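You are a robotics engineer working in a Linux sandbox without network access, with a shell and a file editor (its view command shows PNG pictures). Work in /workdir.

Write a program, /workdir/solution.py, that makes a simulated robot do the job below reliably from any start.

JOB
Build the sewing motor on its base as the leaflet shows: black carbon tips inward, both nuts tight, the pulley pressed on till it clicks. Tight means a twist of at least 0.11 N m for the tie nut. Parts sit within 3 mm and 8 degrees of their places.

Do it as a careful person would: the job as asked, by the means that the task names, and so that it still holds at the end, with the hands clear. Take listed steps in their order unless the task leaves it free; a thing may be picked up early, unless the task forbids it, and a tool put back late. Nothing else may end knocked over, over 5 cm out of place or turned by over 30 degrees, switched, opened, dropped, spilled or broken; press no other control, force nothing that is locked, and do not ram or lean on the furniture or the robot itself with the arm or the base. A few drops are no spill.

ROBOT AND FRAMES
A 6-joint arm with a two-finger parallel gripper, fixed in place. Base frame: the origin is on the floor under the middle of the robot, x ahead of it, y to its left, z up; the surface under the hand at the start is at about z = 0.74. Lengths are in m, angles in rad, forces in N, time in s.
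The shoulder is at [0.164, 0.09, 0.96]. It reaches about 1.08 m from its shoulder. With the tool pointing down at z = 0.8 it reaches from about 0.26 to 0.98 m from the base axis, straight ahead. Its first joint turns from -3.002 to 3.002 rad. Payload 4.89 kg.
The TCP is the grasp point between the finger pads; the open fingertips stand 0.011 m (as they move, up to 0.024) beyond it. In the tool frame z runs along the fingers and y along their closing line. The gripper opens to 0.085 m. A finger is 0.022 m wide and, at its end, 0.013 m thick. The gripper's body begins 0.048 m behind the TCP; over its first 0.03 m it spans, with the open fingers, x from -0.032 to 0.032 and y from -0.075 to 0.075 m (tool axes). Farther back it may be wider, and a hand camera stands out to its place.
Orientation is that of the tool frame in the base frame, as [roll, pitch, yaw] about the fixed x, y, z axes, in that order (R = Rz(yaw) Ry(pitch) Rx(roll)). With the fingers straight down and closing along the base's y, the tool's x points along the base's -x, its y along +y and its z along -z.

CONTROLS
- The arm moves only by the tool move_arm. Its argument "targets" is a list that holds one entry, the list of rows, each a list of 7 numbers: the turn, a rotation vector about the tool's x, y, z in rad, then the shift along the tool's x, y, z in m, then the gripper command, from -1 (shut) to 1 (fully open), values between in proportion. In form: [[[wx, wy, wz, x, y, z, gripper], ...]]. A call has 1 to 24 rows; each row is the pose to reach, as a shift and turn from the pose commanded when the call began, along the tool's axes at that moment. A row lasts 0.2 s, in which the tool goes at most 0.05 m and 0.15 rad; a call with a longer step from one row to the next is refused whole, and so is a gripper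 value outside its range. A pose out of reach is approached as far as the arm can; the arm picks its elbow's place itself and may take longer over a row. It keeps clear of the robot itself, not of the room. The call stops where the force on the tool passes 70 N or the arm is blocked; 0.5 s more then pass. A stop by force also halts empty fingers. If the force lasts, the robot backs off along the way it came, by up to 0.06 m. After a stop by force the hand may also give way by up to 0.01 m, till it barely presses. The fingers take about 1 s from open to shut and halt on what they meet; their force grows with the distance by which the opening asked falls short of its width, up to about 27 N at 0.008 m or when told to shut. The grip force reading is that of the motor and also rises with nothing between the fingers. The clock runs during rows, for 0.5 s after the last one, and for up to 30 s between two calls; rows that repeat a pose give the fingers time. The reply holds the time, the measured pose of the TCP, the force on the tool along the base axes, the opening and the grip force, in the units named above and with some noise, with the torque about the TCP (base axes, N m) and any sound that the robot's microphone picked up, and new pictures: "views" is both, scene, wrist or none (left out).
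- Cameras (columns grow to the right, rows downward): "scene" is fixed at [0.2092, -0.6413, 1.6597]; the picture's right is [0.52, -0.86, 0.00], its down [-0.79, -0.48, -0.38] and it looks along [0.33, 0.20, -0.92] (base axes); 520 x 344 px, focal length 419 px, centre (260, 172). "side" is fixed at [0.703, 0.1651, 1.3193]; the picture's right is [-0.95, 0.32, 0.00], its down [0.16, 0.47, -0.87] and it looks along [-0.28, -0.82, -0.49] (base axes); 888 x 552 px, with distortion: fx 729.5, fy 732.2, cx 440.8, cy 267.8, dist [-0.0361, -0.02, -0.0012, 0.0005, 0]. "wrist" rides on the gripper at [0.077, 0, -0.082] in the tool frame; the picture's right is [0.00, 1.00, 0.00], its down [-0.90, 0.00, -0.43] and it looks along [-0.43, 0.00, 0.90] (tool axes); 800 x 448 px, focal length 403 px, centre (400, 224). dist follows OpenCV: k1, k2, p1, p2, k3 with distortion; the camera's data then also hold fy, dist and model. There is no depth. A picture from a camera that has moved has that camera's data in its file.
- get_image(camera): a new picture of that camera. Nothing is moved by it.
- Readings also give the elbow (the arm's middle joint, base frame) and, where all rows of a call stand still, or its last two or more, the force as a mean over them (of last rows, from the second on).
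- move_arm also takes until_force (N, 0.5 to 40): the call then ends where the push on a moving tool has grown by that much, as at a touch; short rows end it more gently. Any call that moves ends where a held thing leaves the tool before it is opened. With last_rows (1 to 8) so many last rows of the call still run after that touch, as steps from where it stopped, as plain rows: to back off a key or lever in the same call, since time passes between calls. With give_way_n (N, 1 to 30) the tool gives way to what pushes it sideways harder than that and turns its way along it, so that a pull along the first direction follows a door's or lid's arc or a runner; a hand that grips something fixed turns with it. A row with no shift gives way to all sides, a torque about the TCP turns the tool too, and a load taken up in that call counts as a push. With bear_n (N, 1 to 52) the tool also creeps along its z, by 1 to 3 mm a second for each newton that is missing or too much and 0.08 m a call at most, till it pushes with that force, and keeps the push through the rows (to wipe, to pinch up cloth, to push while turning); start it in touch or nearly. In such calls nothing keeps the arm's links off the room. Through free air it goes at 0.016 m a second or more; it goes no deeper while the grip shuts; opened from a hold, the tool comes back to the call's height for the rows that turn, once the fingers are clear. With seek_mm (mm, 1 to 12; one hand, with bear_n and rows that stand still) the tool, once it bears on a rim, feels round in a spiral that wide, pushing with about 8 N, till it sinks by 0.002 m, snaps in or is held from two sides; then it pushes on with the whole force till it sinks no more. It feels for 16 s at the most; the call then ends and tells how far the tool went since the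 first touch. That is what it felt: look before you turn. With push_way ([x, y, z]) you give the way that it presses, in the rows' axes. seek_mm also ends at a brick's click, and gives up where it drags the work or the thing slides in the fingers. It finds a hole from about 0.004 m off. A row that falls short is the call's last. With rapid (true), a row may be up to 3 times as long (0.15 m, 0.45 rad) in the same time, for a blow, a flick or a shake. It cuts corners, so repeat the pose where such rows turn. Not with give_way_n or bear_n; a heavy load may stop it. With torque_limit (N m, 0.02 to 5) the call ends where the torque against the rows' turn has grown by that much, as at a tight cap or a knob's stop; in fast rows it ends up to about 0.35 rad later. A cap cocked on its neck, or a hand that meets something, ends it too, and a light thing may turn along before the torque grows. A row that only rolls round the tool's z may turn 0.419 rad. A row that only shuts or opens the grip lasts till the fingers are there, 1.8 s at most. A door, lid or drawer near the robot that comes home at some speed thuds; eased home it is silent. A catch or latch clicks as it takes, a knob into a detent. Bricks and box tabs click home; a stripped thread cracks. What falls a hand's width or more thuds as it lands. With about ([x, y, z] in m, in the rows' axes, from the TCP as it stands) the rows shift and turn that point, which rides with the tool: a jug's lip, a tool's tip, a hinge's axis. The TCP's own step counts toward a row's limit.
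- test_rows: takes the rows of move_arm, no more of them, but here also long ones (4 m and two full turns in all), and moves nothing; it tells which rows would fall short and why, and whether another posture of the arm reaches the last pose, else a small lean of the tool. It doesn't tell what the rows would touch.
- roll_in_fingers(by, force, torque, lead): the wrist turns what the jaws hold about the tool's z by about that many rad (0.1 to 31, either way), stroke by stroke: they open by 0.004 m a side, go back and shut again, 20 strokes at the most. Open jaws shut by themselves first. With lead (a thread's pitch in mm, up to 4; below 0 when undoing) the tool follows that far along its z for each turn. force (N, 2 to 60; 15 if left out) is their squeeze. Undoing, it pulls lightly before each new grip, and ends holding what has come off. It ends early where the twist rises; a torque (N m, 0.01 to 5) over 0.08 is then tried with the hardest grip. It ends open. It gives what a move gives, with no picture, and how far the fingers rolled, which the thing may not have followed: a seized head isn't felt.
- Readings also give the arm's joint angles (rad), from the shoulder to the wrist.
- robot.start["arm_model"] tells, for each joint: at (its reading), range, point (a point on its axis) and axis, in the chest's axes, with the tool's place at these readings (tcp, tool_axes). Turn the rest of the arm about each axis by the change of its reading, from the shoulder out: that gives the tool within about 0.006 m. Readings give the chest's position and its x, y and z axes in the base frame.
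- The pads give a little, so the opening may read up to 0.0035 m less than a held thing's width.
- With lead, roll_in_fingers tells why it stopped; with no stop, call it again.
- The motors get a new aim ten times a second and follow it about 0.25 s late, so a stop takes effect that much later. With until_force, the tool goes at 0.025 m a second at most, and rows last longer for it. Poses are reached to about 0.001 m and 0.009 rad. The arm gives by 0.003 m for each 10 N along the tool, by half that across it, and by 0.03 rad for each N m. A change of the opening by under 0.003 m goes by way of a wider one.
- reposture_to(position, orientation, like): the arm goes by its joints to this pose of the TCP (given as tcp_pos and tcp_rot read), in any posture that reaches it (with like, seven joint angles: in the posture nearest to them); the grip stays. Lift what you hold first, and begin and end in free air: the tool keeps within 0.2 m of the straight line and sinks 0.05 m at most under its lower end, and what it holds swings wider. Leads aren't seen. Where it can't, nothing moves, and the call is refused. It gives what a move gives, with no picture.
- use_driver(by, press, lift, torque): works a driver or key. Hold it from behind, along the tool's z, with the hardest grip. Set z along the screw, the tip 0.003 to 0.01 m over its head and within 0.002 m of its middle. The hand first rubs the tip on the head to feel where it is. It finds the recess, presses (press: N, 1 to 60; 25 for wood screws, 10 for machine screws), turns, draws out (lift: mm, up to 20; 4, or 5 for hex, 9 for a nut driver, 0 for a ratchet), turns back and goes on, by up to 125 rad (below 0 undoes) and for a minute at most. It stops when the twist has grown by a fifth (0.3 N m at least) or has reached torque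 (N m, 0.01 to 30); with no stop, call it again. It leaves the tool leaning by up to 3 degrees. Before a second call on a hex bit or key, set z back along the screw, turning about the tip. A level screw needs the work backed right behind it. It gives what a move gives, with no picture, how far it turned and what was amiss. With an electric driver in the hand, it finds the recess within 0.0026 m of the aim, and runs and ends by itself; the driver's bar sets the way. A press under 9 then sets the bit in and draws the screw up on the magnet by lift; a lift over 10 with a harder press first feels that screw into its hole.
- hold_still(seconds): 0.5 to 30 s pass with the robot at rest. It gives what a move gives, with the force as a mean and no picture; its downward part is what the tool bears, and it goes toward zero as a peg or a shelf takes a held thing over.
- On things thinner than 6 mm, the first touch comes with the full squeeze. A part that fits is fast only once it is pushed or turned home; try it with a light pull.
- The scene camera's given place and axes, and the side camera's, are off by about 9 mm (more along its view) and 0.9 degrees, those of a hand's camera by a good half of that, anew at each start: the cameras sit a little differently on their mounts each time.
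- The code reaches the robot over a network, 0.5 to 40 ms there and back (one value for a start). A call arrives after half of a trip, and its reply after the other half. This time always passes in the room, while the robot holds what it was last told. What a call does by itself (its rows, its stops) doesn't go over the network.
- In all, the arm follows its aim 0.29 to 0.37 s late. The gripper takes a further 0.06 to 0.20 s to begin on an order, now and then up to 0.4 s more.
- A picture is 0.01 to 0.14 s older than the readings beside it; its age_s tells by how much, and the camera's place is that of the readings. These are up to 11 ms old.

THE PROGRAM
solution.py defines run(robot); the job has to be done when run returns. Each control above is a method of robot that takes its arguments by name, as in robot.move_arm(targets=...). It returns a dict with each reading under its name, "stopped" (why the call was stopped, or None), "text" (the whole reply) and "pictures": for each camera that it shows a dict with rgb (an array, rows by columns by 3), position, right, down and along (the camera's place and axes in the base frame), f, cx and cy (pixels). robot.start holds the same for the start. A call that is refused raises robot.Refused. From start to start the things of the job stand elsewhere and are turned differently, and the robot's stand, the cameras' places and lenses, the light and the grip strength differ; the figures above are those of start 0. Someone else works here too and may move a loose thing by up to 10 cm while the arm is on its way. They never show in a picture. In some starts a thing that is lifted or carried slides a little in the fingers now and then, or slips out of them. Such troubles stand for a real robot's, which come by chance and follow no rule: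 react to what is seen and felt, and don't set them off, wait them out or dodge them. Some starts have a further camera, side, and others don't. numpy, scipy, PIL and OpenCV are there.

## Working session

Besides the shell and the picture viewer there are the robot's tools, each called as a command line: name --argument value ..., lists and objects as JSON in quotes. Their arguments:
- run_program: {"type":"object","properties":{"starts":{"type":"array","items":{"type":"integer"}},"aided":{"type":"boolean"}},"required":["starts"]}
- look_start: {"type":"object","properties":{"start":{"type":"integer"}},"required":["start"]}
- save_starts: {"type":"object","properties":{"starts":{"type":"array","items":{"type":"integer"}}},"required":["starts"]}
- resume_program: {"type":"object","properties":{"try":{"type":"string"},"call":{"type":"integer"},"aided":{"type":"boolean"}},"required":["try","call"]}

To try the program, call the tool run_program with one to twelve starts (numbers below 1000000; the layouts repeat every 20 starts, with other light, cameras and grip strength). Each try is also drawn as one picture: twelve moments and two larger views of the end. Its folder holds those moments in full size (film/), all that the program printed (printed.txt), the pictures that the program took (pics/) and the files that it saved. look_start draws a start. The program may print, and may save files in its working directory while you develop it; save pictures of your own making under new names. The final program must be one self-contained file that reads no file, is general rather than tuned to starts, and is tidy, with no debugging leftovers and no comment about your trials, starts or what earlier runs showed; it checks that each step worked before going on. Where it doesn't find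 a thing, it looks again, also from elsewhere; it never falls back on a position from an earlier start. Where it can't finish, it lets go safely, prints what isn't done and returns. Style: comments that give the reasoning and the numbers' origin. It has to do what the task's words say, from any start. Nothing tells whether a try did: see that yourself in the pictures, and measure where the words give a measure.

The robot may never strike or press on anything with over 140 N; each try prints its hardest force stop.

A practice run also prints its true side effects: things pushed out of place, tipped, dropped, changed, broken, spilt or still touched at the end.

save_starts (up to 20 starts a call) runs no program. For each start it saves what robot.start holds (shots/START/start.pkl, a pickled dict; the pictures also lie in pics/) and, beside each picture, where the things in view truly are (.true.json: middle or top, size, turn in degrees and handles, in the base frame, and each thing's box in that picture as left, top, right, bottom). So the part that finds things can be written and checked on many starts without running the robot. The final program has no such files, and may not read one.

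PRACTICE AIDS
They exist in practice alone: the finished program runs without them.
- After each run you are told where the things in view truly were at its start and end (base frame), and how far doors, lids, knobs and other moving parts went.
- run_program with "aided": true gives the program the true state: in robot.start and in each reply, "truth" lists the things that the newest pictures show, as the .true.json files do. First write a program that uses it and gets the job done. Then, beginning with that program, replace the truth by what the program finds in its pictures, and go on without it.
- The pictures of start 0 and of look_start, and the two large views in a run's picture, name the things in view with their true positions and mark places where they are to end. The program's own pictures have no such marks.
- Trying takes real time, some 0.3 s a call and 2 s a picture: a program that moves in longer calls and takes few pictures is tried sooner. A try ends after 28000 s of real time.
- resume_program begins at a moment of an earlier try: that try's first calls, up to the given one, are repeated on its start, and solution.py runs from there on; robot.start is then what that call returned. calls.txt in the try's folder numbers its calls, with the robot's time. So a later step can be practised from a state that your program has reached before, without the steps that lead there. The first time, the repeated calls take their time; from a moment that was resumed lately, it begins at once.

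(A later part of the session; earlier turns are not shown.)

```bash
cd /workdir && cat dev/src/30_shapes.py dev/src/40_fitting.py
```

```text
# ---------------------------------------------------------------- the shapes of the things
#
# Each shape has its origin in the middle of its foot. The sizes were measured in calibrated
# close-up pictures. Edges are what a fit looks for, solids tell which of them are hidden, and
# paints are spots of a telling colour.

def circle(radius, z, x=0.0, span=(0, 360)):
    count = max(6, int(radius * np.radians(span[1] - span[0]) / (0.8 + radius / 25)))
    angles = np.radians(span[0] + (np.arange(count) + 0.5) * (span[1] - span[0]) / count)
    cos, sin = np.cos(angles), np.sin(angles)
    points = np.column_stack([x + radius * cos, radius * sin, np.full(count, z)])
    return points, np.column_stack([-sin, cos, 0 * sin]), np.zeros(count)


def line(start, end, radius=0.0):
    start, way = np.array(start, float), np.subtract(end, start)
    length = np.linalg.norm(way)
    count = max(3, int(length / (0.8 + length / 50)))
    points = start + way * ((np.arange(count) + 1) / (count + 1))[:, None]
    return points, np.tile(way / length, (count, 1)), np.full(count, radius)


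def flanks(radius, z0, z1, x=0.0):
    """The outline of an upright cylinder; where it lies depends on the eye."""
    return [line((x, 0, z0), (x, 0, z1), side * radius) for side in (1, -1)]


def rectangle(x0, x1, y0, y1, z):
    corners = [(x0, y0, z), (x1, y0, z), (x1, y1, z), (x0, y1, z)]
    return [line(corners[k - 1], corners[k]) for k in range(4)]


def posts(x0, x1, y0, y1, z0, z1):
    return [line((x, y, z0), (x, y, z1)) for x in (x0, x1) for y in (y0, y1)]


def tube(inner, outer, z0, z1, x=0.0, wedge=None):
    """A solid of revolution, or with wedge only its two sectors that far round the x axis."""
    def inside(p):
        radius = np.hypot(p[..., 0] - x, p[..., 1])
        hit = (radius < outer - 0.25) & (p[..., 2] > z0 + 0.25) & (p[..., 2] < z1 - 0.25)
        hit &= radius > (inner + 0.25 if inner else -1)
        return hit if wedge is None else hit & (np.abs(p[..., 1]) < np.sin(np.radians(wedge)) * radius)
    return inside


def block(x0, x1, y0, y1, z0, z1):
    low, high = np.array([x0, y0, z0]) + 0.25, np.array([x1, y1, z1]) - 0.25
    return lambda p: np.all((p > low) & (p < high), axis=-1)


class Shape:
    def __init__(self, name, radius, height, edges, solids, paints, period=None):
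        self.name, self.radius, self.height = name, radius, height
        self.points, self.tangents, self.bulge = (np.concatenate(column) for column in zip(*edges))
        self.group = np.concatenate([np.full(len(edge[0]), k) for k, edge in enumerate(edges)])
        self.solids, self.paints = solids, paints
        self.period = period  # the turn after which it looks the same; None for a round thing

    def outline(self, pose, eye):
        """Edge points and their directions in the shape's own frame, as seen from the eye."""
        sight = (carry(inverse(pose), eye) - self.points)[:, :2]
        far = np.linalg.norm(sight, axis=1, keepdims=True) + 1e-9
        cos = np.minimum(np.abs(self.bulge)[:, None] / far, 1)
        across = sight[:, ::-1] * (-1, 1) * np.sign(self.bulge)[:, None]
        points = self.points.copy()
        points[:, :2] += np.abs(self.bulge)[:, None] * (sight * cos + across * np.sqrt(1 - cos ** 2)) / far
        return points, self.tangents

    def hides(self, pose, points, eye):
        """Whether the line of sight to each point runs through this shape."""
        points, eye = carry(inverse(pose), points), carry(inverse(pose), eye)
        way = (eye - points) / np.linalg.norm(eye - points, axis=1, keepdims=True)
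        path = points[:, None] + way[:, None] * np.r_[0.8:6:0.8, 6:130:2][:, None]
        near = (np.hypot(path[..., 0], path[..., 1]) < self.radius + 1) & (path[..., 2] < self.height + 1)
        hit = np.zeros(near.shape, bool)
        hit[near] = np.any([solid(path[near]) for solid in self.solids], axis=0)
        return hit.any(axis=1)


ROD_X, ROD_TOP = 38.0, 116.0   # the tie rods stand on the base's x axis
SIDES = (1, -1)

TRAY = Shape(
    "parts tray", 190, 28,
    edges=[*rectangle(-140, 140, -125, 125, 28), *rectangle(-133, 133, -118, 118, 28)],
    solids=[*(block(*sorted((s * 133, s * 140)), -125, 125, 0, 28) for s in SIDES),
            *(block(-140, 140, *sorted((s * 118, s * 125)), 0, 28) for s in SIDES)],
    paints=[("wood", side) for side in rectangle(-136.5, 136.5, -121.5, 121.5, 28.1)],
    period=np.pi)

BASE = Shape(
    "motor base", 76, ROD_TOP,
    edges=[*rectangle(-62, 62, -44, 44, 13.9), circle(8, 26.4), circle(3.7, 23.4),
           circle(27.9, 15.5), circle(27.9, 28.9),
           *(edge for s in SIDES for edge in (
               *rectangle(-8.35, 8.35, s * 28.65, s * 39.2, 22.2),
               *rectangle(4.5, 7.5, s * 8.1, s * 21.8, 28.15), *rectangle(-7.5, -4.5, s * 8.1, s * 21.8, 28.15),
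               *flanks(2.35, 26, 113, s * ROD_X)))],
    solids=[block(-62, 62, -44, 44, 2, 13.9), tube(0, 27.9, 13, 20), tube(22.5, 27.9, 19, 28.9),
            tube(22.5, 25, 27, 32.6), tube(16.5, 25, 19, 48, wedge=33), tube(22.5, 25, 47, 53, wedge=33),
            tube(3.8, 8, 19, 26.4), block(-44.5, -27, -7, 7, 13, 23), block(27, 44.5, -7, 7, 13, 23),
            *(block(x, x + 3, y, y + 13.7, 19, 28.15) for x in (-7.5, 4.5) for y in (-21.8, 8.1)),
            *(tube(0, 2.35, 22, ROD_TOP, s * ROD_X) for s in SIDES)],
    paints=[("brass", circle(6.5, 26.5)), ("black", circle(24, 32.7)),
            *(("grey", circle(48, 14, span=(at - 12, at + 12))) for at in (35, 145, 215, 325))],
    period=np.pi)

BRUSH = Shape(   # the carbon tip faces -y; the red holder has a foot under it
    "carbon brush", 9, 25,
    edges=[*rectangle(-3.77, 3.77, -3.15, 5.95, 24.55), *rectangle(-3.8, 3.8, -6.5, 5.9, 0.5),
           *posts(-3.6, 3.6, -3.15, 5.95, 0, 25), *posts(-3.6, 3.6, -6.3, -6.3, 0, 6)[::2],
           *rectangle(-2.37, 2.37, -1.5, 4.6, 25.2), *rectangle(-2.8, 2.8, -6.4, -3.4, 21.6)[:3],
           *posts(-2.8, 2.8, -6.4, -6.4, 6.5, 21.6)[::2]],
    solids=[block(-3.6, 3.6, -3.15, 5.9, 0, 24.55), block(-3.6, 3.6, -6.3, 0, 0, 6), block(-2.8, 2.8, -6.4, 0, 5, 21.6)],
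    paints=[("brass", line((0, 0, 25.3), (0, 3, 25.3))), ("red", line((-3.9, 1.5, 3), (-3.9, 1.5, 22))),
            ("red", line((3.9, 1.5, 3), (3.9, 1.5, 22))), ("red", line((0, 6.1, 3), (0, 6.1, 22))),
            ("black", line((0, -6.5, 8), (0, -6.5, 20))), ("black", line((-1.5, -5, 21.7), (1.5, -5, 21.7)))],
    period=2 * np.pi)

RING = Shape(   # the two coils lie on the x axis
    "field ring", 22, 30,
    edges=[circle(21.75, 27.5), circle(15.85, 27.2), circle(22, 1), *flanks(21.9, 1, 27)],
    solids=[tube(15.85, 21.8, 0, 27.4)],
    paints=[("copper", circle(19, 29.5, span=(-60, 60))), ("copper", circle(19, 29.5, span=(120, 240))),
            ("grey", circle(19, 28.1, span=(80, 100))), ("grey", circle(19, 28.1, span=(260, 280))),
            ("grey", circle(22.1, 14))],
    period=np.pi)

SHAFT_TOP = 107.0
ARMATURE = Shape(
    "armature", 15, SHAFT_TOP,
    edges=[*flanks(2.97, 63, 105), circle(2, 106.9), circle(4.76, 61.7), circle(14.45, 53.8), circle(12.67, 54.1),
           circle(13.5, 26.7), *flanks(14.4, 28, 53)],
    solids=[tube(0, 2.97, 0, 106.4), tube(0, 14.4, 28, 53.8), tube(0, 10, 51, 57), tube(0, 4.7, 56, 61.7),
            tube(0, 8, 8, 29)],
    paints=[("copper", circle(9, 58)), ("grey", circle(14.6, 40))])

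FAN = Shape(
    "motor fan", 20, 13,
    edges=[circle(6.87, 12.5), circle(3.2, 12.9), circle(19.85, 1.6), *flanks(6.9, 2, 12.5)],
    solids=[tube(3.2, 6.87, 0, 12.6), tube(3.2, 19.85, 0, 1.6)],
    paints=[("pale", circle(5.2, 13.1)), ("pale", circle(15, 1.7))])

SHELL = Shape(
    "motor shell", 28, 68,
    edges=[circle(27.85, 67.6), circle(25.5, 66.9), circle(28, 0.55), circle(25.55, 0.9), *flanks(28.1, 1, 67)],
    solids=[tube(25.55, 27.9, 0, 67.2)],
    paints=[("blue", circle(26.9, 68.1)), ("blue", circle(28.1, 56)), ("blue", circle(25.4, 50))])

COVER = Shape(   # the two ears lie on the x axis
    "end cover", 46, 21,
    edges=[circle(5.48, 21.05), circle(3.2, 21.15),
           *(edge for s, at in ((1, 0), (-1, 180)) for edge in (
               circle(27.9, 9.55, span=(at + 15, at + 165)), circle(27.9, 4.35, span=(at + 15, at + 165)),
               circle(7.4, 9.45, s * ROD_X, (at - 130, at + 130)), circle(7.4, 4.25, s * ROD_X, (at - 130, at + 130)),
               circle(3.05, 9.85, s * ROD_X)))],
    solids=[tube(3.2, 27.9, 4.3, 9.6), tube(3.2, 9, 9, 21), tube(3.2, 25, 0, 5),
            *(tube(3.05, 7.4, 4.3, 9.5, s * ROD_X) for s in SIDES)],
    paints=[("brass", circle(4.4, 21.2)), ("black", circle(25, 10.1)),
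            *(("black", circle(5.3, 10.1, s * ROD_X)) for s in SIDES)],
    period=np.pi)

NUT = Shape(
    "tie nut", 9.2, 17,
    edges=[circle(9.05, 16.3), circle(2.7, 17), circle(9.2, 8.9), circle(7.5, 0.15), *flanks(9.2, 9, 16.3)],
    solids=[tube(2.7, 9.1, 8.9, 16.5), tube(2.7, 6, 0, 9), tube(2.7, 7.5, 0, 2)],
    paints=[("brass", circle(6, 17.1)), ("brass", circle(9.3, 12))])

PULLEY = Shape(
    "belt pulley", 11, 16,
    edges=[circle(10.05, 15.9), circle(11, 9.9), circle(11.05, 0.1), *flanks(11, 9.9, 15)],
    solids=[tube(0, 11, 9.9, 15), tube(0, 10.05, 14, 15.9), tube(0, 6, 0, 10), tube(0, 11, 0, 1)],
    paints=[("steel", circle(7, 16.1)), ("steel", circle(3, 16.1))])


# ---------------------------------------------------------------- fitting shapes to pictures

# How far a fit may stray from its guess: shifts in mm, then turns in rad.
STANDING = (8, 8, 0.001, 1e-5, 1e-5, 0.15)
LOOSE = (5, 5, 5, 0.1, 0.1, 0.15)


def seen(view, points, things):
    """Which points the view shows, past the hand and the given (shape, pose) pairs."""
    shown = view.holds(view.project(points)) & ~view.hidden_by_hand(points)
    for shape, pose in things:
        shown[shown] = ~shape.hides(pose, points[shown], view.eye)
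    return shown


def edge_matches(shape, pose, view, others, reach):
    """For each visible edge point, the best edge in the picture within reach (pixels) across it.

    Returns the points, their normals in the picture, where the edges lie along those, and how
    clear they are (0 to 1)."""
    points, tangents = shape.outline(pose, view.eye)
    index = np.flatnonzero(seen(view, carry(pose, points), [(shape, pose), *others]))
    at = view.project(carry(pose, points[index]))
    along = view.project(carry(pose, points[index] + 0.5 * tangents[index])) - at
    length = np.linalg.norm(along, axis=1)
    # An edge that points at the camera is too short in the picture to tell anything.
    keep = length > 0.3 * 0.5 * view.f[0] / np.linalg.norm(pose[:3, 3] - view.eye)
    index, at, along = index[keep], at[keep], along[keep] / length[keep, None]
    normal = along[:, ::-1] * (1, -1)
    if not len(index):
        return points[index], normal, np.zeros(0), np.zeros(0), index
    steps = np.arange(-np.ceil(reach) - 1, np.ceil(reach) + 1.01, 0.5)
    across = at[:, None] + normal[:, None] * steps[:, None]
    profile = np.mean([sample(view.tone, across + k * along[:, None]) for k in (-1, 0, 1)], axis=0)
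    slope = np.linalg.norm(profile[:, 2:] - profile[:, :-2], axis=2)
    left, mid, right = slope[:, :-2], slope[:, 1:-1], slope[:, 2:]
    clear = np.where((mid >= left) & (mid > right), mid ** 2 / (mid ** 2 + 0.04 ** 2), 0)
    offset = steps[2:-2] + 0.25 * (left - right) / np.minimum(left + right - 2 * mid, -1e-6)
    best = np.arange(len(index)), np.argmax(clear * np.sqrt(mid) * np.exp(-(steps[2:-2] / reach) ** 2), axis=1)
    found = np.sum(at * normal, axis=1) + np.clip(offset[best], -reach - 1, reach + 1)
    return points[index], normal, found, clear[best], index


def fit(shape, guess, views, stray=STANDING, others=(), axes=np.eye(4), reaches=(7, 4, 2, 1.2, 1.2)):
    """Moves the shape till its edges lie on those of the pictures.

    stray is counted along and about the axes of that frame, through the frame's origin if one is
    given. Returns the pose and its support: the share of its visible edges that the pictures show."""
    pivot = axes if axes[:3, 3].any() else frame(guess[:3, 3])
    local = inverse(pivot) @ guess
    stray = np.array(stray, float)

    def posed(x):
        return pivot @ frame(x[:3] * stray[:3], x[3:] * stray[3:]) @ local

    x, support = np.zeros(6), 0.0
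    for reach in reaches:
        matches = [edge_matches(shape, posed(x), view, others, reach) for view in views]
        clear = np.concatenate([match[3] for match in matches])
        if len(clear) < 10:
            return guess, 0.0

        def misses(x):
            pose = posed(x)
            return np.concatenate([np.sum(view.project(carry(pose, points)) * normal, axis=1) - found
                                   for view, (points, normal, found, *_) in zip(views, matches)])

        miss = misses(x)
        slopes = np.column_stack([(misses(x + 0.01 * unit) - miss) / 0.01 for unit in np.eye(6)])
        step = np.zeros(6)
        for scale in reach * np.array([1, 0.7, 0.5, 0.35, 0.35]):
            weights = clear / (1 + ((miss + slopes @ step) / scale) ** 2) ** 2
            step = -np.linalg.solve(slopes.T * weights @ slopes + np.eye(6), slopes.T * weights @ miss + x)
        x = x + step
        support = np.mean(clear * np.exp(-(misses(x) / 0.9) ** 2))
    return posed(x), support
```

```bash
cd /workdir && cat dev/src/45_search.py dev/src/50_arm.py
```

```text
# ---------------------------------------------------------------- finding things

def ramp(value, start, end):
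    return np.clip((value - start) / (end - start), 0, 1)


def colour_layers(rgb):
    """For each paint, how well every pixel matches it. The bounds span what the parts measure
    in hue (degrees), saturation and value under dim and bright light."""
    hue, sat, val = cv2.split(cv2.cvtColor(rgb.astype(np.float32) / 255, cv2.COLOR_RGB2HSV))
    hue = (hue + 60) % 360 - 60
    vivid = ramp(sat, 0.38, 0.55) * ramp(val, 0.1, 0.18)
    glare = ramp(val, 0.95, 1) * ramp(sat, 0.15, 0.3)
    return {"brass": np.maximum(vivid, glare) * ramp(hue, 27, 33) * ramp(hue, 72, 62),
            "copper": vivid * ramp(hue, 10, 16) * ramp(hue, 32, 27),
            "wood": ramp(sat, 0.33, 0.42) * ramp(hue, 20, 25) * ramp(hue, 42, 36) * ramp(val, 0.2, 0.35),
            "red": vivid * ramp(hue, -10, 2) * ramp(hue, 28, 21),
            "blue": ramp(sat, 0.15, 0.35) * ramp(hue, 175, 190) * ramp(hue, 240, 225),
            "black": ramp(val, 0.42, 0.22) * ramp(sat, 0.6, 0.4),
            "grey": ramp(sat, 0.35, 0.2) * ramp(val, 0.15, 0.27) * ramp(val, 0.68, 0.52),
            "pale": ramp(sat, 0.33, 0.23) * ramp(val, 0.4, 0.7),
            "steel": ramp(sat, 0.3, 0.15) * ramp(val, 0.25, 0.4)}


def edge_layers(tone):
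    """How clear an edge passes within a pixel of each pixel, for eight directions across it."""
    dx, dy = (cv2.Sobel(tone, cv2.CV_32F, *order, scale=1 / 8) for order in ((1, 0), (0, 1)))
    layers = []
    for angle in np.arange(8) * np.pi / 8:
        cos, sin = np.float32(np.cos(angle)), np.float32(np.sin(angle))
        across = np.sum((dx * cos + dy * sin) ** 2, axis=2)
        along = np.sum((dy * cos - dx * sin) ** 2, axis=2)
        layers.append(cv2.dilate(across / (across + 3 * along + 0.045 ** 2), np.ones((3, 3))))
    return layers


def layers_of(view):
    if view.layers is None:
        view.layers = colour_layers(view.rgb) | dict(enumerate(edge_layers(view.tone)))
    return view.layers


def cues(shape, pose, view, others=(), most=1000):
    """The visible paints and edges of a posed shape: two lists of (points, layer that should show them)."""
    things, layers, paints = [(shape, pose), *others], layers_of(view), []
    for colour, (points, *_) in shape.paints:
        points = carry(pose, points[::-(-len(points) * 5 // most)])
        paints.append((points[seen(view, points, things)], layers[colour]))
    points, tangents = (column[::-(-len(column) // most)] for column in shape.outline(pose, view.eye))
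    along = view.project(carry(pose, points + tangents)) - view.project(carry(pose, points))
    direction = np.round(np.arctan2(along[:, 0], -along[:, 1]) * 8 / np.pi) % 8
    points = carry(pose, points)
    shown = seen(view, points, things)
    edges = [(points[shown & (direction == k)], layers[k]) for k in range(8)]
    return [[cue for cue in kind if len(cue[0])] for kind in (paints, edges)]


def likeness(shape, pose, views, shifts, others=(), most=1000):
    """How well the pictures show the shape's paints, and its edges, at each of these shifts from the pose."""
    paints, edges = [], []
    for view in views:
        for found, kind in zip((paints, edges), cues(shape, pose, view, others, most)):
            found += [sample(layer, view.project(points + shifts[:, None])) for points, layer in kind]
    if not paints or not edges:
        return np.zeros((2, len(shifts)))
    return np.mean([paint.mean(axis=1) for paint in paints], axis=0), np.hstack(edges).mean(axis=1)


def disc_of_shifts(reach, step):
    x, y = np.meshgrid(*2 * [np.arange(-(reach // step), reach // step + 1) * step])
    return np.column_stack([x.ravel(), y.ravel(), 0 * x.ravel()])[np.hypot(x, y).ravel() <= reach]


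def turned(shape, pose, step):
    """The pose turned about the upright in steps (degrees), till the shape looks the same again."""
    period = shape.period or (np.radians(step) if lean_of(pose) < 0.1 or lean_of(pose) > 3 else 2 * np.pi)
    at = frame(pose[:3, 3])
    return [at @ upright((0, 0, 0), yaw) @ inverse(at) @ pose for yaw in np.arange(0, period - 1e-6, np.radians(step))]


def merit(shape, pose, views, support, others=()):
    """One figure from 0 to 1 for a fitted pose: both the edges and the paints have to be there."""
    return support * np.sqrt(likeness(shape, pose, views, np.zeros((1, 3)), others)[0][0])


def search(shape, middle, reach, views, others=(), count=4):
    """The best few places of a shape within reach of the middle pose, at its height and lean.
    Returns (merit, pose) pairs, the best first."""
    shifts = disc_of_shifts(reach, 2.0)
    # The first paint is the most telling one; it rules out most places cheaply.
    colour, (points, *_) = shape.paints[0]
    points = carry(middle, points[::max(1, len(points) // 8)])
    key = np.zeros(len(shifts))
    for view in views:
        for k in range(0, len(shifts), 30000):
            pixels = view.project(points + shifts[k:k + 30000, None])
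            key[k:k + 30000] += np.mean(sample(layers_of(view)[colour], pixels) * view.holds(pixels), axis=1)
    for _, pose in others:
        key[np.linalg.norm(middle[:2, 3] + shifts[:, :2] - pose[:2, 3], axis=1) < 10] = 0
    shifts = shifts[np.argsort(-key)[:min(30000, np.count_nonzero(key > 0.15 * len(views)))]]
    if not len(shifts):
        return []
    score = np.max([np.prod(likeness(shape, pose, views, shifts, most=60), axis=0)
                    for pose in turned(shape, middle, 30)], axis=0)
    found, nearby = [], disc_of_shifts(3.0, 1.0)
    for _ in range(count):
        best = np.argmax(score)
        if score[best] <= 0.03:
            break
        score[np.linalg.norm(shifts - shifts[best], axis=1) < 12] = 0
        poses = turned(shape, shifted(middle, shifts[best]), 6)
        scores = np.array([np.prod(likeness(shape, pose, views, nearby, most=150), axis=0) for pose in poses])
        turn, shift = np.unravel_index(np.argmax(scores), scores.shape)
        pose, support = fit(shape, shifted(poses[turn], nearby[shift]), views, others=others, reaches=(3, 2, 1.2, 1.2))
        found.append((merit(shape, pose, views, support, others), pose))
    return sorted(found, key=lambda pair: -pair[0])


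# ---------------------------------------------------------------- the arm

OPEN = 85.0
SHUT = 0.0


class Arm:
    """The robot in mm, in the frame in which its hand camera sees the world."""

    def __init__(self, robot):
        self.robot = robot
        self.mount = np.eye(4)
        self.bias = np.eye(4)  # the hand's pose by its camera, against its pose by the readings
        self.read(robot.start)
        self.aim, self.grip = self.pose, OPEN

    def read(self, reply):
        self.reply = reply
        self.reading = frame(1000 * np.array(reply["tcp_pos"]), Rotation.from_euler("xyz", reply["tcp_rot"]).as_rotvec())
        self.opening = 1000 * reply["grip_width"]
        self.force = np.array(reply["wrist_force"], float)
        # The heading at which the last joint would be in the middle of its range.
        self.middle = wrapped(heading_of(self.reading) + reply["joint angles"][-1])

    @property
    def pose(self):
        pose = self.reading.copy()
        pose[:3, :3] = self.bias[:3, :3] @ pose[:3, :3]
        return shifted(pose, self.bias[:3, 3])

    def look(self):
        view = View(self.robot.get_image(camera="wrist")["pictures"]["wrist"], self.opening, self.mount)
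        self.bias = frame(view.hand[:3, 3] - self.reading[:3, 3], turn_of(view.hand @ inverse(self.reading)))
        return view

    def follow(self, poses, **options):
        """Runs through the poses, one a row. Returns whether nothing stopped it."""
        for first in range(0, len(poses), 24):
            part = poses[first:first + 24]
            steps = [inverse(self.aim) @ pose for pose in part]
            rows = [[*map(float, turn_of(step)), *map(float, step[:3, 3] / 1000), 2 * self.grip / OPEN - 1]
                    for step in steps]
            self.read(self.robot.move_arm(targets=[rows], views="none", **options))
            if self.reply["stopped"]:
                # The commanded pose stays on the path, as far along it as the tool got.
                path = [between(a, b, share) for a, b in zip([self.aim, *part], part) for share in np.linspace(0, 1, 21)]
                self.aim = min(path, key=lambda pose: distance(pose, self.pose))
                if distance(self.aim, self.pose) > 3:
                    self.aim = self.pose
                return False
            self.aim = part[-1]
        return True

    def path(self, start, end, step):
        """Poses from start to end. The heading goes round the way that the wrist can turn."""
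        headings = [self.middle + wrapped(heading_of(pose) - self.middle) for pose in (start, end)]
        tips = [upright((0, 0, 0), -heading) @ frame(turn=turn_of(pose)) for heading, pose in zip(headings, (start, end))]
        turn = abs(headings[1] - headings[0]) + np.linalg.norm(turn_of(inverse(tips[0]) @ tips[1]))
        count = int(max(np.linalg.norm(end[:3, 3] - start[:3, 3]) / step, turn / 0.14)) + 1
        return [upright(start[:3, 3] + share * (end[:3, 3] - start[:3, 3]),
                        headings[0] + share * (headings[1] - headings[0])) @ between(*tips, share)
                for share in np.arange(1, count + 1) / count]

    def go(self, *targets, step=45.0, rest=1, **options):
        poses = [self.aim]
        for target in targets:
            poses += self.path(poses[-1], target, step)
        return self.follow(poses[1:] + rest * poses[-1:], **options)

    def rise(self, by, step=20.0):
        return self.go(shifted(self.aim, (0, 0, by)), step=step)

    def feel_down(self, by, force=3.0, step=2.0):
        """Lowers the hand till it touches. Returns whether it did."""
        return not self.go(shifted(self.aim, (0, 0, -by)), step=step, rest=0, until_force=force)

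    def set_grip(self, opening):
        self.grip = float(np.clip(opening, SHUT, OPEN))
        self.follow([self.aim] * 2)

    def centre(self, point, over, within=0.25):
        """Brings a point that rides with the hand over a place.

        The arm lands within about 0.5 mm and ignores smaller steps: so it steps aside and comes
        in again, each time from another side, till it happens to land close."""
        for attempt in range(10):
            miss = np.append((over - carry(self.pose, point))[:2], 0)
            if np.linalg.norm(miss) < within + 0.02 * attempt:
                break
            goal = shifted(self.aim, np.append((over - carry(self.pose, point) + self.pose[:3, 3] - self.aim[:3, 3])[:2], 0))
            if np.linalg.norm(miss) < 1.2:
                self.go(shifted(goal, 1.7 * np.array([np.cos(2.4 * attempt), np.sin(2.4 * attempt), 0])), rest=0)
            self.go(goal, rest=0)

    def seek(self, force, reach):
        """Bears down and feels round for the hole."""
        self.follow([self.aim] * 4, bear_n=force, seek_mm=reach)
        self.aim = self.pose
```

```bash
cd /workdir && cat dev/x1.py dev/debug.py dev/load.py dev/notes.py dev/crop.py
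```

```text
# experiment: straightforward assembly with logging
GRIPS = {BRUSH: (12.3, 15, -0.25), RING: (44, 10, 0), ARMATURE: (6, 85, 0), FAN: (13.8, 6.5, 0), SHELL: (56, 45, 0),
         COVER: (18, 11, 0), NUT: (18.4, 8.5, 0), PULLEY: (22, 8.5, 0)}

def aimed(target, dist, heading, swing):
    hand = hand_down((0,0,0), heading, swing); cam = hand @ CAMERA_IN_HAND
    return shifted(hand, np.asarray(target) - cam[:3,2]*dist - cam[:3,3])

def clearance(hand, opening, things):
    tip=tip_reach(opening); half=opening/2
    boxes=[(-11,11,half+15,tip),(-20,20,half+33,tip-33),(-32,32,40,-48),(-42,42,42,-76),(-62,102,18,-76)]
    P=carry(inverse(hand),np.vstack([carry(p,s.outline(p,hand[:3,3])[0]) for s,p in things]))
    return min(np.max([x0-P[:,0],P[:,0]-x1,abs(P[:,1])-y,P[:,2]-z],axis=0).min() for x0,x1,y,z in boxes)

class Lost(Exception): pass
class Job:
    def __init__(s, robot):
        s.arm=Arm(robot); s.robot=robot; s.built=[]
    def survey(s):
        a=s.arm; sc=s.robot.start['pictures']['scene']
        W=1000*(np.array(sc['position'])+np.array(sc['along'])*(0.74-sc['position'][2])/sc['along'][2]); h=np.arctan2(W[1],W[0])
        a.go(shifted(a.aim,(0,0,1100-a.aim[2,3])),aimed(W,500,h,-0.2),rest=2); V=[a.look()]
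        m,c=search(COVER,upright((*W[:2],BENCH_Z+FELT)),330,V)[0]; mb,b=search(BASE,upright((*W[:2],BENCH_Z)),330,V)[0]
        print('first',m,mb)
        c=c[:3,3]; M=(2*c+b[:3,3])/3
        for t,d,dh,sw in [(M,360,0,-.2),(c,280,1.3,-.3),(c,300,1.3,.3),(c,270,0,.2),(c,300,-1.3,.3),(c,280,-1.3,-.3)]:
            a.go(aimed(t,d,h+dh,sw),rest=2); V.append(a.look())
        a.mount,s.bench,miss=calibrate(V[1:]); print('mount',a.mount[:3,3],turn_of(a.mount)*1000,s.bench,miss)
        for v in V: v.pose=v.given@a.mount
        s.parts=[]
        for S,n in [(COVER,1),(SHELL,1),(RING,1),(ARMATURE,1),(FAN,1),(PULLEY,1),(NUT,2),(BRUSH,2)]:
            F=search(S,upright((*c[:2],s.bench+FELT)),200,[V[1],V[3],V[4]],s.parts,count=n+1)
            print(S.name,[round(float(m),2) for m,p in F]); s.parts+=[(S,fit(S,p,V[1:],others=s.parts,reaches=(2,1.2))[0]) for m,p in F[:n]]
        b[2,3]=s.bench; b,sup=fit(BASE,b,V[:2])
        if abs(wrapped(yaw_of(b)+QUARTER-h))>QUARTER: b=b@upright((0,0,0),np.pi)
        s.base=b; s.see_base()
    def see_base(s,things=()):
        a=s.arm; V=[]
        for dh in (-QUARTER,0,QUARTER):
            s.travel(hand_down((*s.base[:2,3],s.bench+160),yaw_of(s.base)+QUARTER+dh),rest=2); V.append(a.look())
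        s.base,sup=fit(BASE,s.base,V,others=s.mounted()); print('base',s.base[:3,3],yaw_of(s.base),sup); return V
    def mounted(s): return [(S,s.base@p) for S,p in s.built]
    def travel(s,target,hang=25,**kw):
        a=s.arm; z=s.bench+135+hang
        up=lambda p: shifted(p,(0,0,max(0,z-p[2,3])))
        a.go(up(a.aim),up(target),target,**kw)
    def pick(s,S,seat):
        a=s.arm; i=[k for k,(T,_) in enumerate(s.parts) if T is S][0]; p=s.parts.pop(i)[1]
        w,tip,y=GRIPS[S]; op=min(85,w+16); others=s.parts+[(BASE,s.base)]
        if S.period is None: p=upright(p[:3,3],yaw_of(s.base)); 
        opts=[]
        for side in (0,np.pi):
            g=hand_down((0,y,tip+tip_reach(w)),side)
            ok=max(abs(wrapped(heading_of(q@g)-a.middle)) for q in (p,s.base@seat))
            opts.append((min(25,clearance(p@g,op,others))-ok,g))
        print(S.name,'opts',[round(float(o[0]),1) for o in opts]); g=max(opts,key=lambda o:o[0])[1]
        a.grip=op; s.travel(shifted(p@g,(0,0,S.height-tip+12)),rest=2); v=a.look()
        q,sup=fit(S,p,[v],others=others); print(' refit',(inverse(p)@q)[:3,3],round(yaw_of(inverse(p)@q),3),round(sup,2))
        p=q if S.period else upright(q[:3,3],yaw_of(p))
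        a.go(shifted(p@g,(0,0,S.height-tip+4))); a.centre(np.zeros(3),(p@g)[:3,3])
        t=a.feel_down(a.pose[2,3]-(p@g)[2,3],4,4); 
        a.set_grip(0); print(' touch',t,'width',a.opening,a.reply['finger_force'],'f',a.force)
        v=a.look(); p=shifted(p,a.pose[:3,1]*((a.pose[:3,3]-carry(p,np.array([0,y,0.])))@a.pose[:3,1])); q,sup=fit(S,p,[v],(0.3,0.2,0.001,1e-5,1e-5,0.02),others,reaches=(2,1.2,1.2)); print(' gripped',(inverse(p)@q)[:3,3],turn_of(inverse(p)@q)*1000,round(sup,2)); note(v,[(S,q)],'grip')
        s.held=inverse(a.pose)@q; s.g=g; print(' in hand',(g@s.held)[:3,3],turn_of(g@s.held)*1000)
        s.ref=v,inverse(v.hand)@q; a.rise(22,5); a.follow([a.aim]); v=a.look(); s.refit(S,v,'lifted')
    def refit(s,S,v,label):
        a=s.arm; v0,h=s.ref
        m0=edge_matches(S,v0.hand@h,v0,(),1.5); m1=edge_matches(S,v.hand@h,v,(),1.5)
        _,i0,i1=np.intersect1d(m0[4],m1[4],return_indices=True)
        w=m0[3][i0]**2*m0[1][i0,1]**2; same=np.sum(w*m1[3][i1]*np.exp(-((m0[2][i0]-m1[2][i1])/0.7)**2))/max(np.sum(w*m0[3][i0]),1e-9)
        print(' ',label,'same',round(same,2),'w',round(a.opening,1),'SLID?' if same<0.45 else '')
        if a.opening<GRIPS[S][0]-3: print('  LOST',S.name); note(v,[(S,a.pose@s.held)],'lost'); raise Lost()
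        return a.pose@s.held
    def place(s,S,seat,entry,shift=(0,0,0)):
        a=s.arm; hang=(s.held[2,3]); held=s.held
        if S.period is None: held=held@upright((0,0,0),-yaw_of(s.g@held)); s.held=held
        top=shifted(s.base@seat,(0,0,entry-seat[2,3]+4))
        s.travel(top@inverse(held),hang,rest=2); v=a.look(); q=s.refit(S,v,'hover')
        b,sup=fit(BASE,s.base,[v],others=s.mounted()+[(S,q)]); print('  base now',(inverse(s.base)@b)[:3,3],round(1000*yaw_of(inverse(s.base)@b),1),round(sup,2)); note(v,[(S,q),(BASE,b)]+s.mounted(),'hover',q)
        over=carry(s.base@seat,np.array(shift,float))
        a.centre(s.held[:3,3],over); print('  centred',(inverse(s.base@seat)@a.pose@s.held)[:3,3])
        if np.any(shift) and S is not PULLEY:
            t=a.feel_down(12); a.centre(s.held[:3,3],(s.base@seat)[:3,3])
        t=a.feel_down((a.pose@s.held)[2,3]-(s.base@seat)[2,3]+8)
        r=inverse(s.base)@a.pose@s.held; print('  touch',t,'at',r[:3,3],'f',a.force)
        for k in range(3):
            if r[2,3]<seat[2,3]+1.0: break
            t0=a.reply['time']; a.seek(10,2); r=inverse(s.base)@a.pose@s.held; print('  SEEK',r[:3,3],'f',a.force,round(a.reply['time']-t0),a.reply['text'].split('chest axes')[1].split(']]')[1].replace('\n',';'))
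            t=a.feel_down(r[2,3]-seat[2,3]+5); r=inverse(s.base)@a.pose@s.held; print('  touch',t,'at',r[:3,3],'f',a.force)
        v=a.look(); q=s.refit(S,v,'seated'); note(v,[(S,q)],'seated')
        return r
    def release(s,S,seat,extra=8):
        a=s.arm; a.rise(1.5); a.set_grip(GRIPS[S][0]+extra); print('  open',a.opening,a.force); a.rise(40,10); a.set_grip(85) if S is not BRUSH else None; v=a.look()
        q,sup=fit(S,s.base@seat,[v],LOOSE,s.mounted()+[(BASE,s.base)]); r=inverse(s.base)@q; print('  left',r[:3,3],turn_of(inverse(seat)@r)*1000,round(sup,2)); note(v,[(S,q)],'left')
        s.built.append((S,seat.copy()))
    def shaft(s):
        s.arm.grip=85; V=s.see_base(); i=[k for k,(T,_) in enumerate(s.built) if T is ARMATURE]
        if not i: return np.zeros(3)
        i=i[0]; o=[m for m in s.mounted() if m[0] is not ARMATURE]
        q,sup=fit(ARMATURE,s.base@upright((0,0,21)),V,(0.3,0.3,1,0.02,0.02,1e-5),o+[(BASE,s.base)]); r=inverse(s.base)@q; s.built[i]=(ARMATURE,r)
        for v in V: note(v,[(ARMATURE,q)],'shaft')
        tip=carry(r,np.array([0,0,107.])); print('shaft',r[:3,3],'tip',tip,round(sup,2)); return np.array([*tip[:2],0])

def sound(r):
    return [l for l in r['text'].split('\n') if 'sound' in l or 'hear' in l]

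def run(robot):
    j=Job(robot); j.survey(); a=j.arm; ok=True
    for S,seat,entry in [(BRUSH,upright((0,15.2,20.3)),29),(BRUSH,upright((0,-15.2,20.3),np.pi),29),(RING,upright((0,0,48.4)),53),(ARMATURE,upright((0,0,20)),78),
                         (FAN,upright((0,0,82.5)),127),(SHELL,upright((0,0,29.4)),127),(COVER,upright((0,0,93)),127),(NUT,upright((38,0,108.4)),116),(NUT,upright((-38,0,108.4)),116),(PULLEY,upright((0,0,116)),127)]:
      try:
        shift=j.shaft() if S in (FAN,COVER,PULLEY) else (0,0,0)
        if np.linalg.norm(shift)<0.5 or np.linalg.norm(shift)>4: shift=(0,0,0)
        j.pick(S,seat); r=j.place(S,seat,entry,shift); seat[2,3]=r[2,3]
        if S is NUT:
            for k in range(5 if ok else 0):
                a.read(robot.roll_in_fingers(by=12,force=15,torque=0.15,lead=1.0)); a.aim=a.pose; a.grip=a.opening
                print('ROLL',(inverse(j.base)@a.pose@j.held)[:3,3],heading_of(a.pose),a.reply['stopped'],'|',a.force,a.reply['text'].split('chest axes')[1].split(']]')[1].replace('\n',';')); v=a.look(); note(v,[(S,j.base@seat)],'rolled')
                if a.reply['stopped']: break
            seat[2,3]=102
        if S is PULLEY and ok:
            for f in (10,20,25):
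                a.feel_down(5,f,1); print('PRESS',f,(inverse(j.base)@a.pose@j.held)[:3,3],a.force,a.reply['text'].split('chest axes')[1].split(']]')[1].replace('\n',';'))
            v=a.look(); j.refit(S,v,'pressed')
        j.release(S,seat,4 if S is BRUSH else 10)
      except Lost:
        ok=False; a.grip=85; a.go(shifted(a.aim,(0,0,max(0,j.bench+190-a.aim[2,3]))),rest=4); v=a.look(); note(v,[(S,a.pose@j.held)],'lost')
    j.shaft()
    finish(j)
import pickle
np.set_printoptions(precision=2,suppress=True,linewidth=170)
NOTES=[]; COUNT=[0]
_look=Arm.look
def _logged_look(self):
    v=_look(self); COUNT[0]+=1; v.n=COUNT[0]
    pickle.dump(dict(png=cv2.imencode('.png',v.rgb)[1],given=v.given,f=v.f,centre=v.centre,opening=v.opening,mount=self.mount,reading=self.reading,time=self.reply['time']),open(f'view{v.n:03d}.pk','wb'))
    return v
Arm.look=_logged_look
def note(v,things,label,about=None):
    NOTES.append((v.n,[(s.name,p) for s,p in things],label,about)); pickle.dump(NOTES,open('notes.pk','wb'))
def finish(j):
    pickle.dump(dict(mount=j.arm.mount,base=j.base,bench=j.bench,parts=[(s.name,p) for s,p in j.parts],built=[(s.name,p) for s,p in j.built]),open('state.pk','wb'))

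import builtins
_LOG=open('log.txt','w')
def print(*a,**k):
    k.setdefault('file',_LOG); builtins.print(*a,**k); _LOG.flush()
import glob,pickle,sys,time,json,os
for f in sorted(glob.glob('/workdir/dev/src/[1-4]*.py')): exec(compile(open(f).read(),f,'exec'))
np.set_printoptions(precision=2,suppress=True,linewidth=170)
def handof(r):
    return frame(1000*np.array(r['tcp_pos']),Rotation.from_euler('xyz',r['tcp_rot']).as_rotvec())
def load(f,mount=np.eye(4)):
    d=pickle.load(open(f,'rb')); r=d['reading']; v=View(d,r['grip_width']*1000,mount); v.name=f; return v
def mount_of(run):
    return np.load(run+'/mount.npy')
def draw(view,things,scale=4,size=None,others=(),label='',centre=None):
    P=np.concatenate([view.project(carry(p,s.points)) for s,p in things]); lo=P.min(0)-10; hi=P.max(0)+10
    c=(lo+hi)/2 if centre is None else view.project(centre); half=max(hi-lo)/2; 
    if size: scale=size/2/half
    n=int(2*half*scale)
    A=np.array([[-scale,0,n/2+scale*c[0]],[0,-scale,n/2+scale*c[1]]])
    im=cv2.warpAffine(view.rgb[:,:,::-1],A,(n,n),flags=cv2.INTER_CUBIC); im=(255*(im/255.)**0.7).astype(np.uint8)
    for s,p in things:
        pts,_=s.outline(p,view.eye); W=carry(p,pts); ok=seen(view,W,[*things,*others])
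        for q in view.project(W[ok])@A[:,:2].T+A[:,2]: cv2.circle(im,(int(q[0]*16),int(q[1]*16)),14,(0,255,0),-1,cv2.LINE_AA,4)
    cv2.putText(im,label,(2,14),0,0.5,(0,255,255),1)
    return im
def sheet(ims,cols,out):
    h=max(i.shape[0] for i in ims); w=max(i.shape[1] for i in ims)
    ims=[cv2.copyMakeBorder(i,0,h-i.shape[0],0,w-i.shape[1],0) for i in ims]
    while len(ims)%cols: ims.append(np.zeros_like(ims[0]))
    cv2.imwrite(out,np.vstack([np.hstack(ims[r:r+cols]) for r in range(0,len(ims),cols)]))
SH={'tray':(TRAY,'motor parts tray'),'base':(BASE,'motor base'),'brush':(BRUSH,'carbon brush'),'ring':(RING,'field ring'),'arm':(ARMATURE,'armature'),'fan':(FAN,'motor fan'),'shell':(SHELL,'motor shell'),'cover':(COVER,'end cover'),'nut':(NUT,'tie nut'),'pulley':(PULLEY,'belt pulley')}
def truth_pose(T,key):
    t=T[SH[key][1]]; p=upright([t['centre'][0]*1000,t['centre'][1]*1000,739.8+(0 if key in('base','tray') else FELT)],np.radians(t['yaw']))
    return p

NAMED={s.name:s for s,_ in SH.values()}
def view_of(run,n,mount=None):
    d=pickle.load(open(f'{run}/view{n:03d}.pk','rb')); G=d['given']
    v=View(dict(rgb=cv2.imdecode(d['png'],1),f=d['f'][0],fy=d['f'][1],cx=d['centre'][0]+.5,cy=d['centre'][1]+.5,position=G[:3,3]/1000,right=G[:3,0],down=G[:3,1],along=G[:3,2]),d['opening'],d['mount'] if mount is None else mount)
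    v.reading=d['reading']; v.n=n; return v
exec(open('dev/load.py').read())
# usage: notes.py run first last [plain]
run=sys.argv[1]; N=pickle.load(open(run+'/notes.pk','rb'))[int(sys.argv[2]):int(sys.argv[3])]; ims=[]
for n,th,label,about in N:
    v=view_of(run,n); th=[(NAMED[a],p) for a,p in th]
    P=v.project(carry(th[0][1],th[0][0].points)); c=(P.min(0)+P.max(0))/2; half=max(np.ptp(P,axis=0).max()/2+25,60); size=390; sc=size/2/half
    A=np.array([[-sc,0,size/2+sc*c[0]],[0,-sc,size/2+sc*c[1]]])
    im=cv2.warpAffine(v.rgb[:,:,::-1],A,(size,size),flags=cv2.INTER_CUBIC); im=(255*(im/255.)**0.65).astype(np.uint8)
    if len(sys.argv)<5:
      for k,(s,p) in enumerate(th):
        W=carry(p,s.outline(p,v.eye)[0]); ok=seen(v,W,th)
        for q in v.project(W[ok])@A[:,:2].T+A[:,2]: cv2.circle(im,(int(q[0]*16),int(q[1]*16)),12,(0,255,0) if k==0 else (255,0,255),-1,cv2.LINE_AA,4)
    cv2.putText(im,f'{n} {th[0][0].name} {label}',(2,14),0,0.5,(0,255,255),1); ims.append(im)
sheet(ims,4,'v/a.png')
exec(open('dev/load.py').read())
# usage: crop.py cols scale x0,y0,x1,y1 run:n,n,n ...
cols,sc=int(sys.argv[1]),float(sys.argv[2]); x0,y0,x1,y1=map(int,sys.argv[3].split(',')); ims=[]
for a in sys.argv[4:]:
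    run,ns=a.split(':')
    for n in map(int,ns.split(',')):
        v=view_of('runs/'+run,n); im=v.rgb[y0:y1,x0:x1][::-1,::-1,::-1]
        im=cv2.resize((255*(im/255.)**0.65).astype(np.uint8),None,fx=sc,fy=sc,interpolation=cv2.INTER_CUBIC if sc>=1 else cv2.INTER_AREA)
        cv2.putText(im,f'{run} {n}',(2,14),0,0.5,(0,255,255),1); ims.append(im)
sheet(ims,cols,'v/a.png')
```

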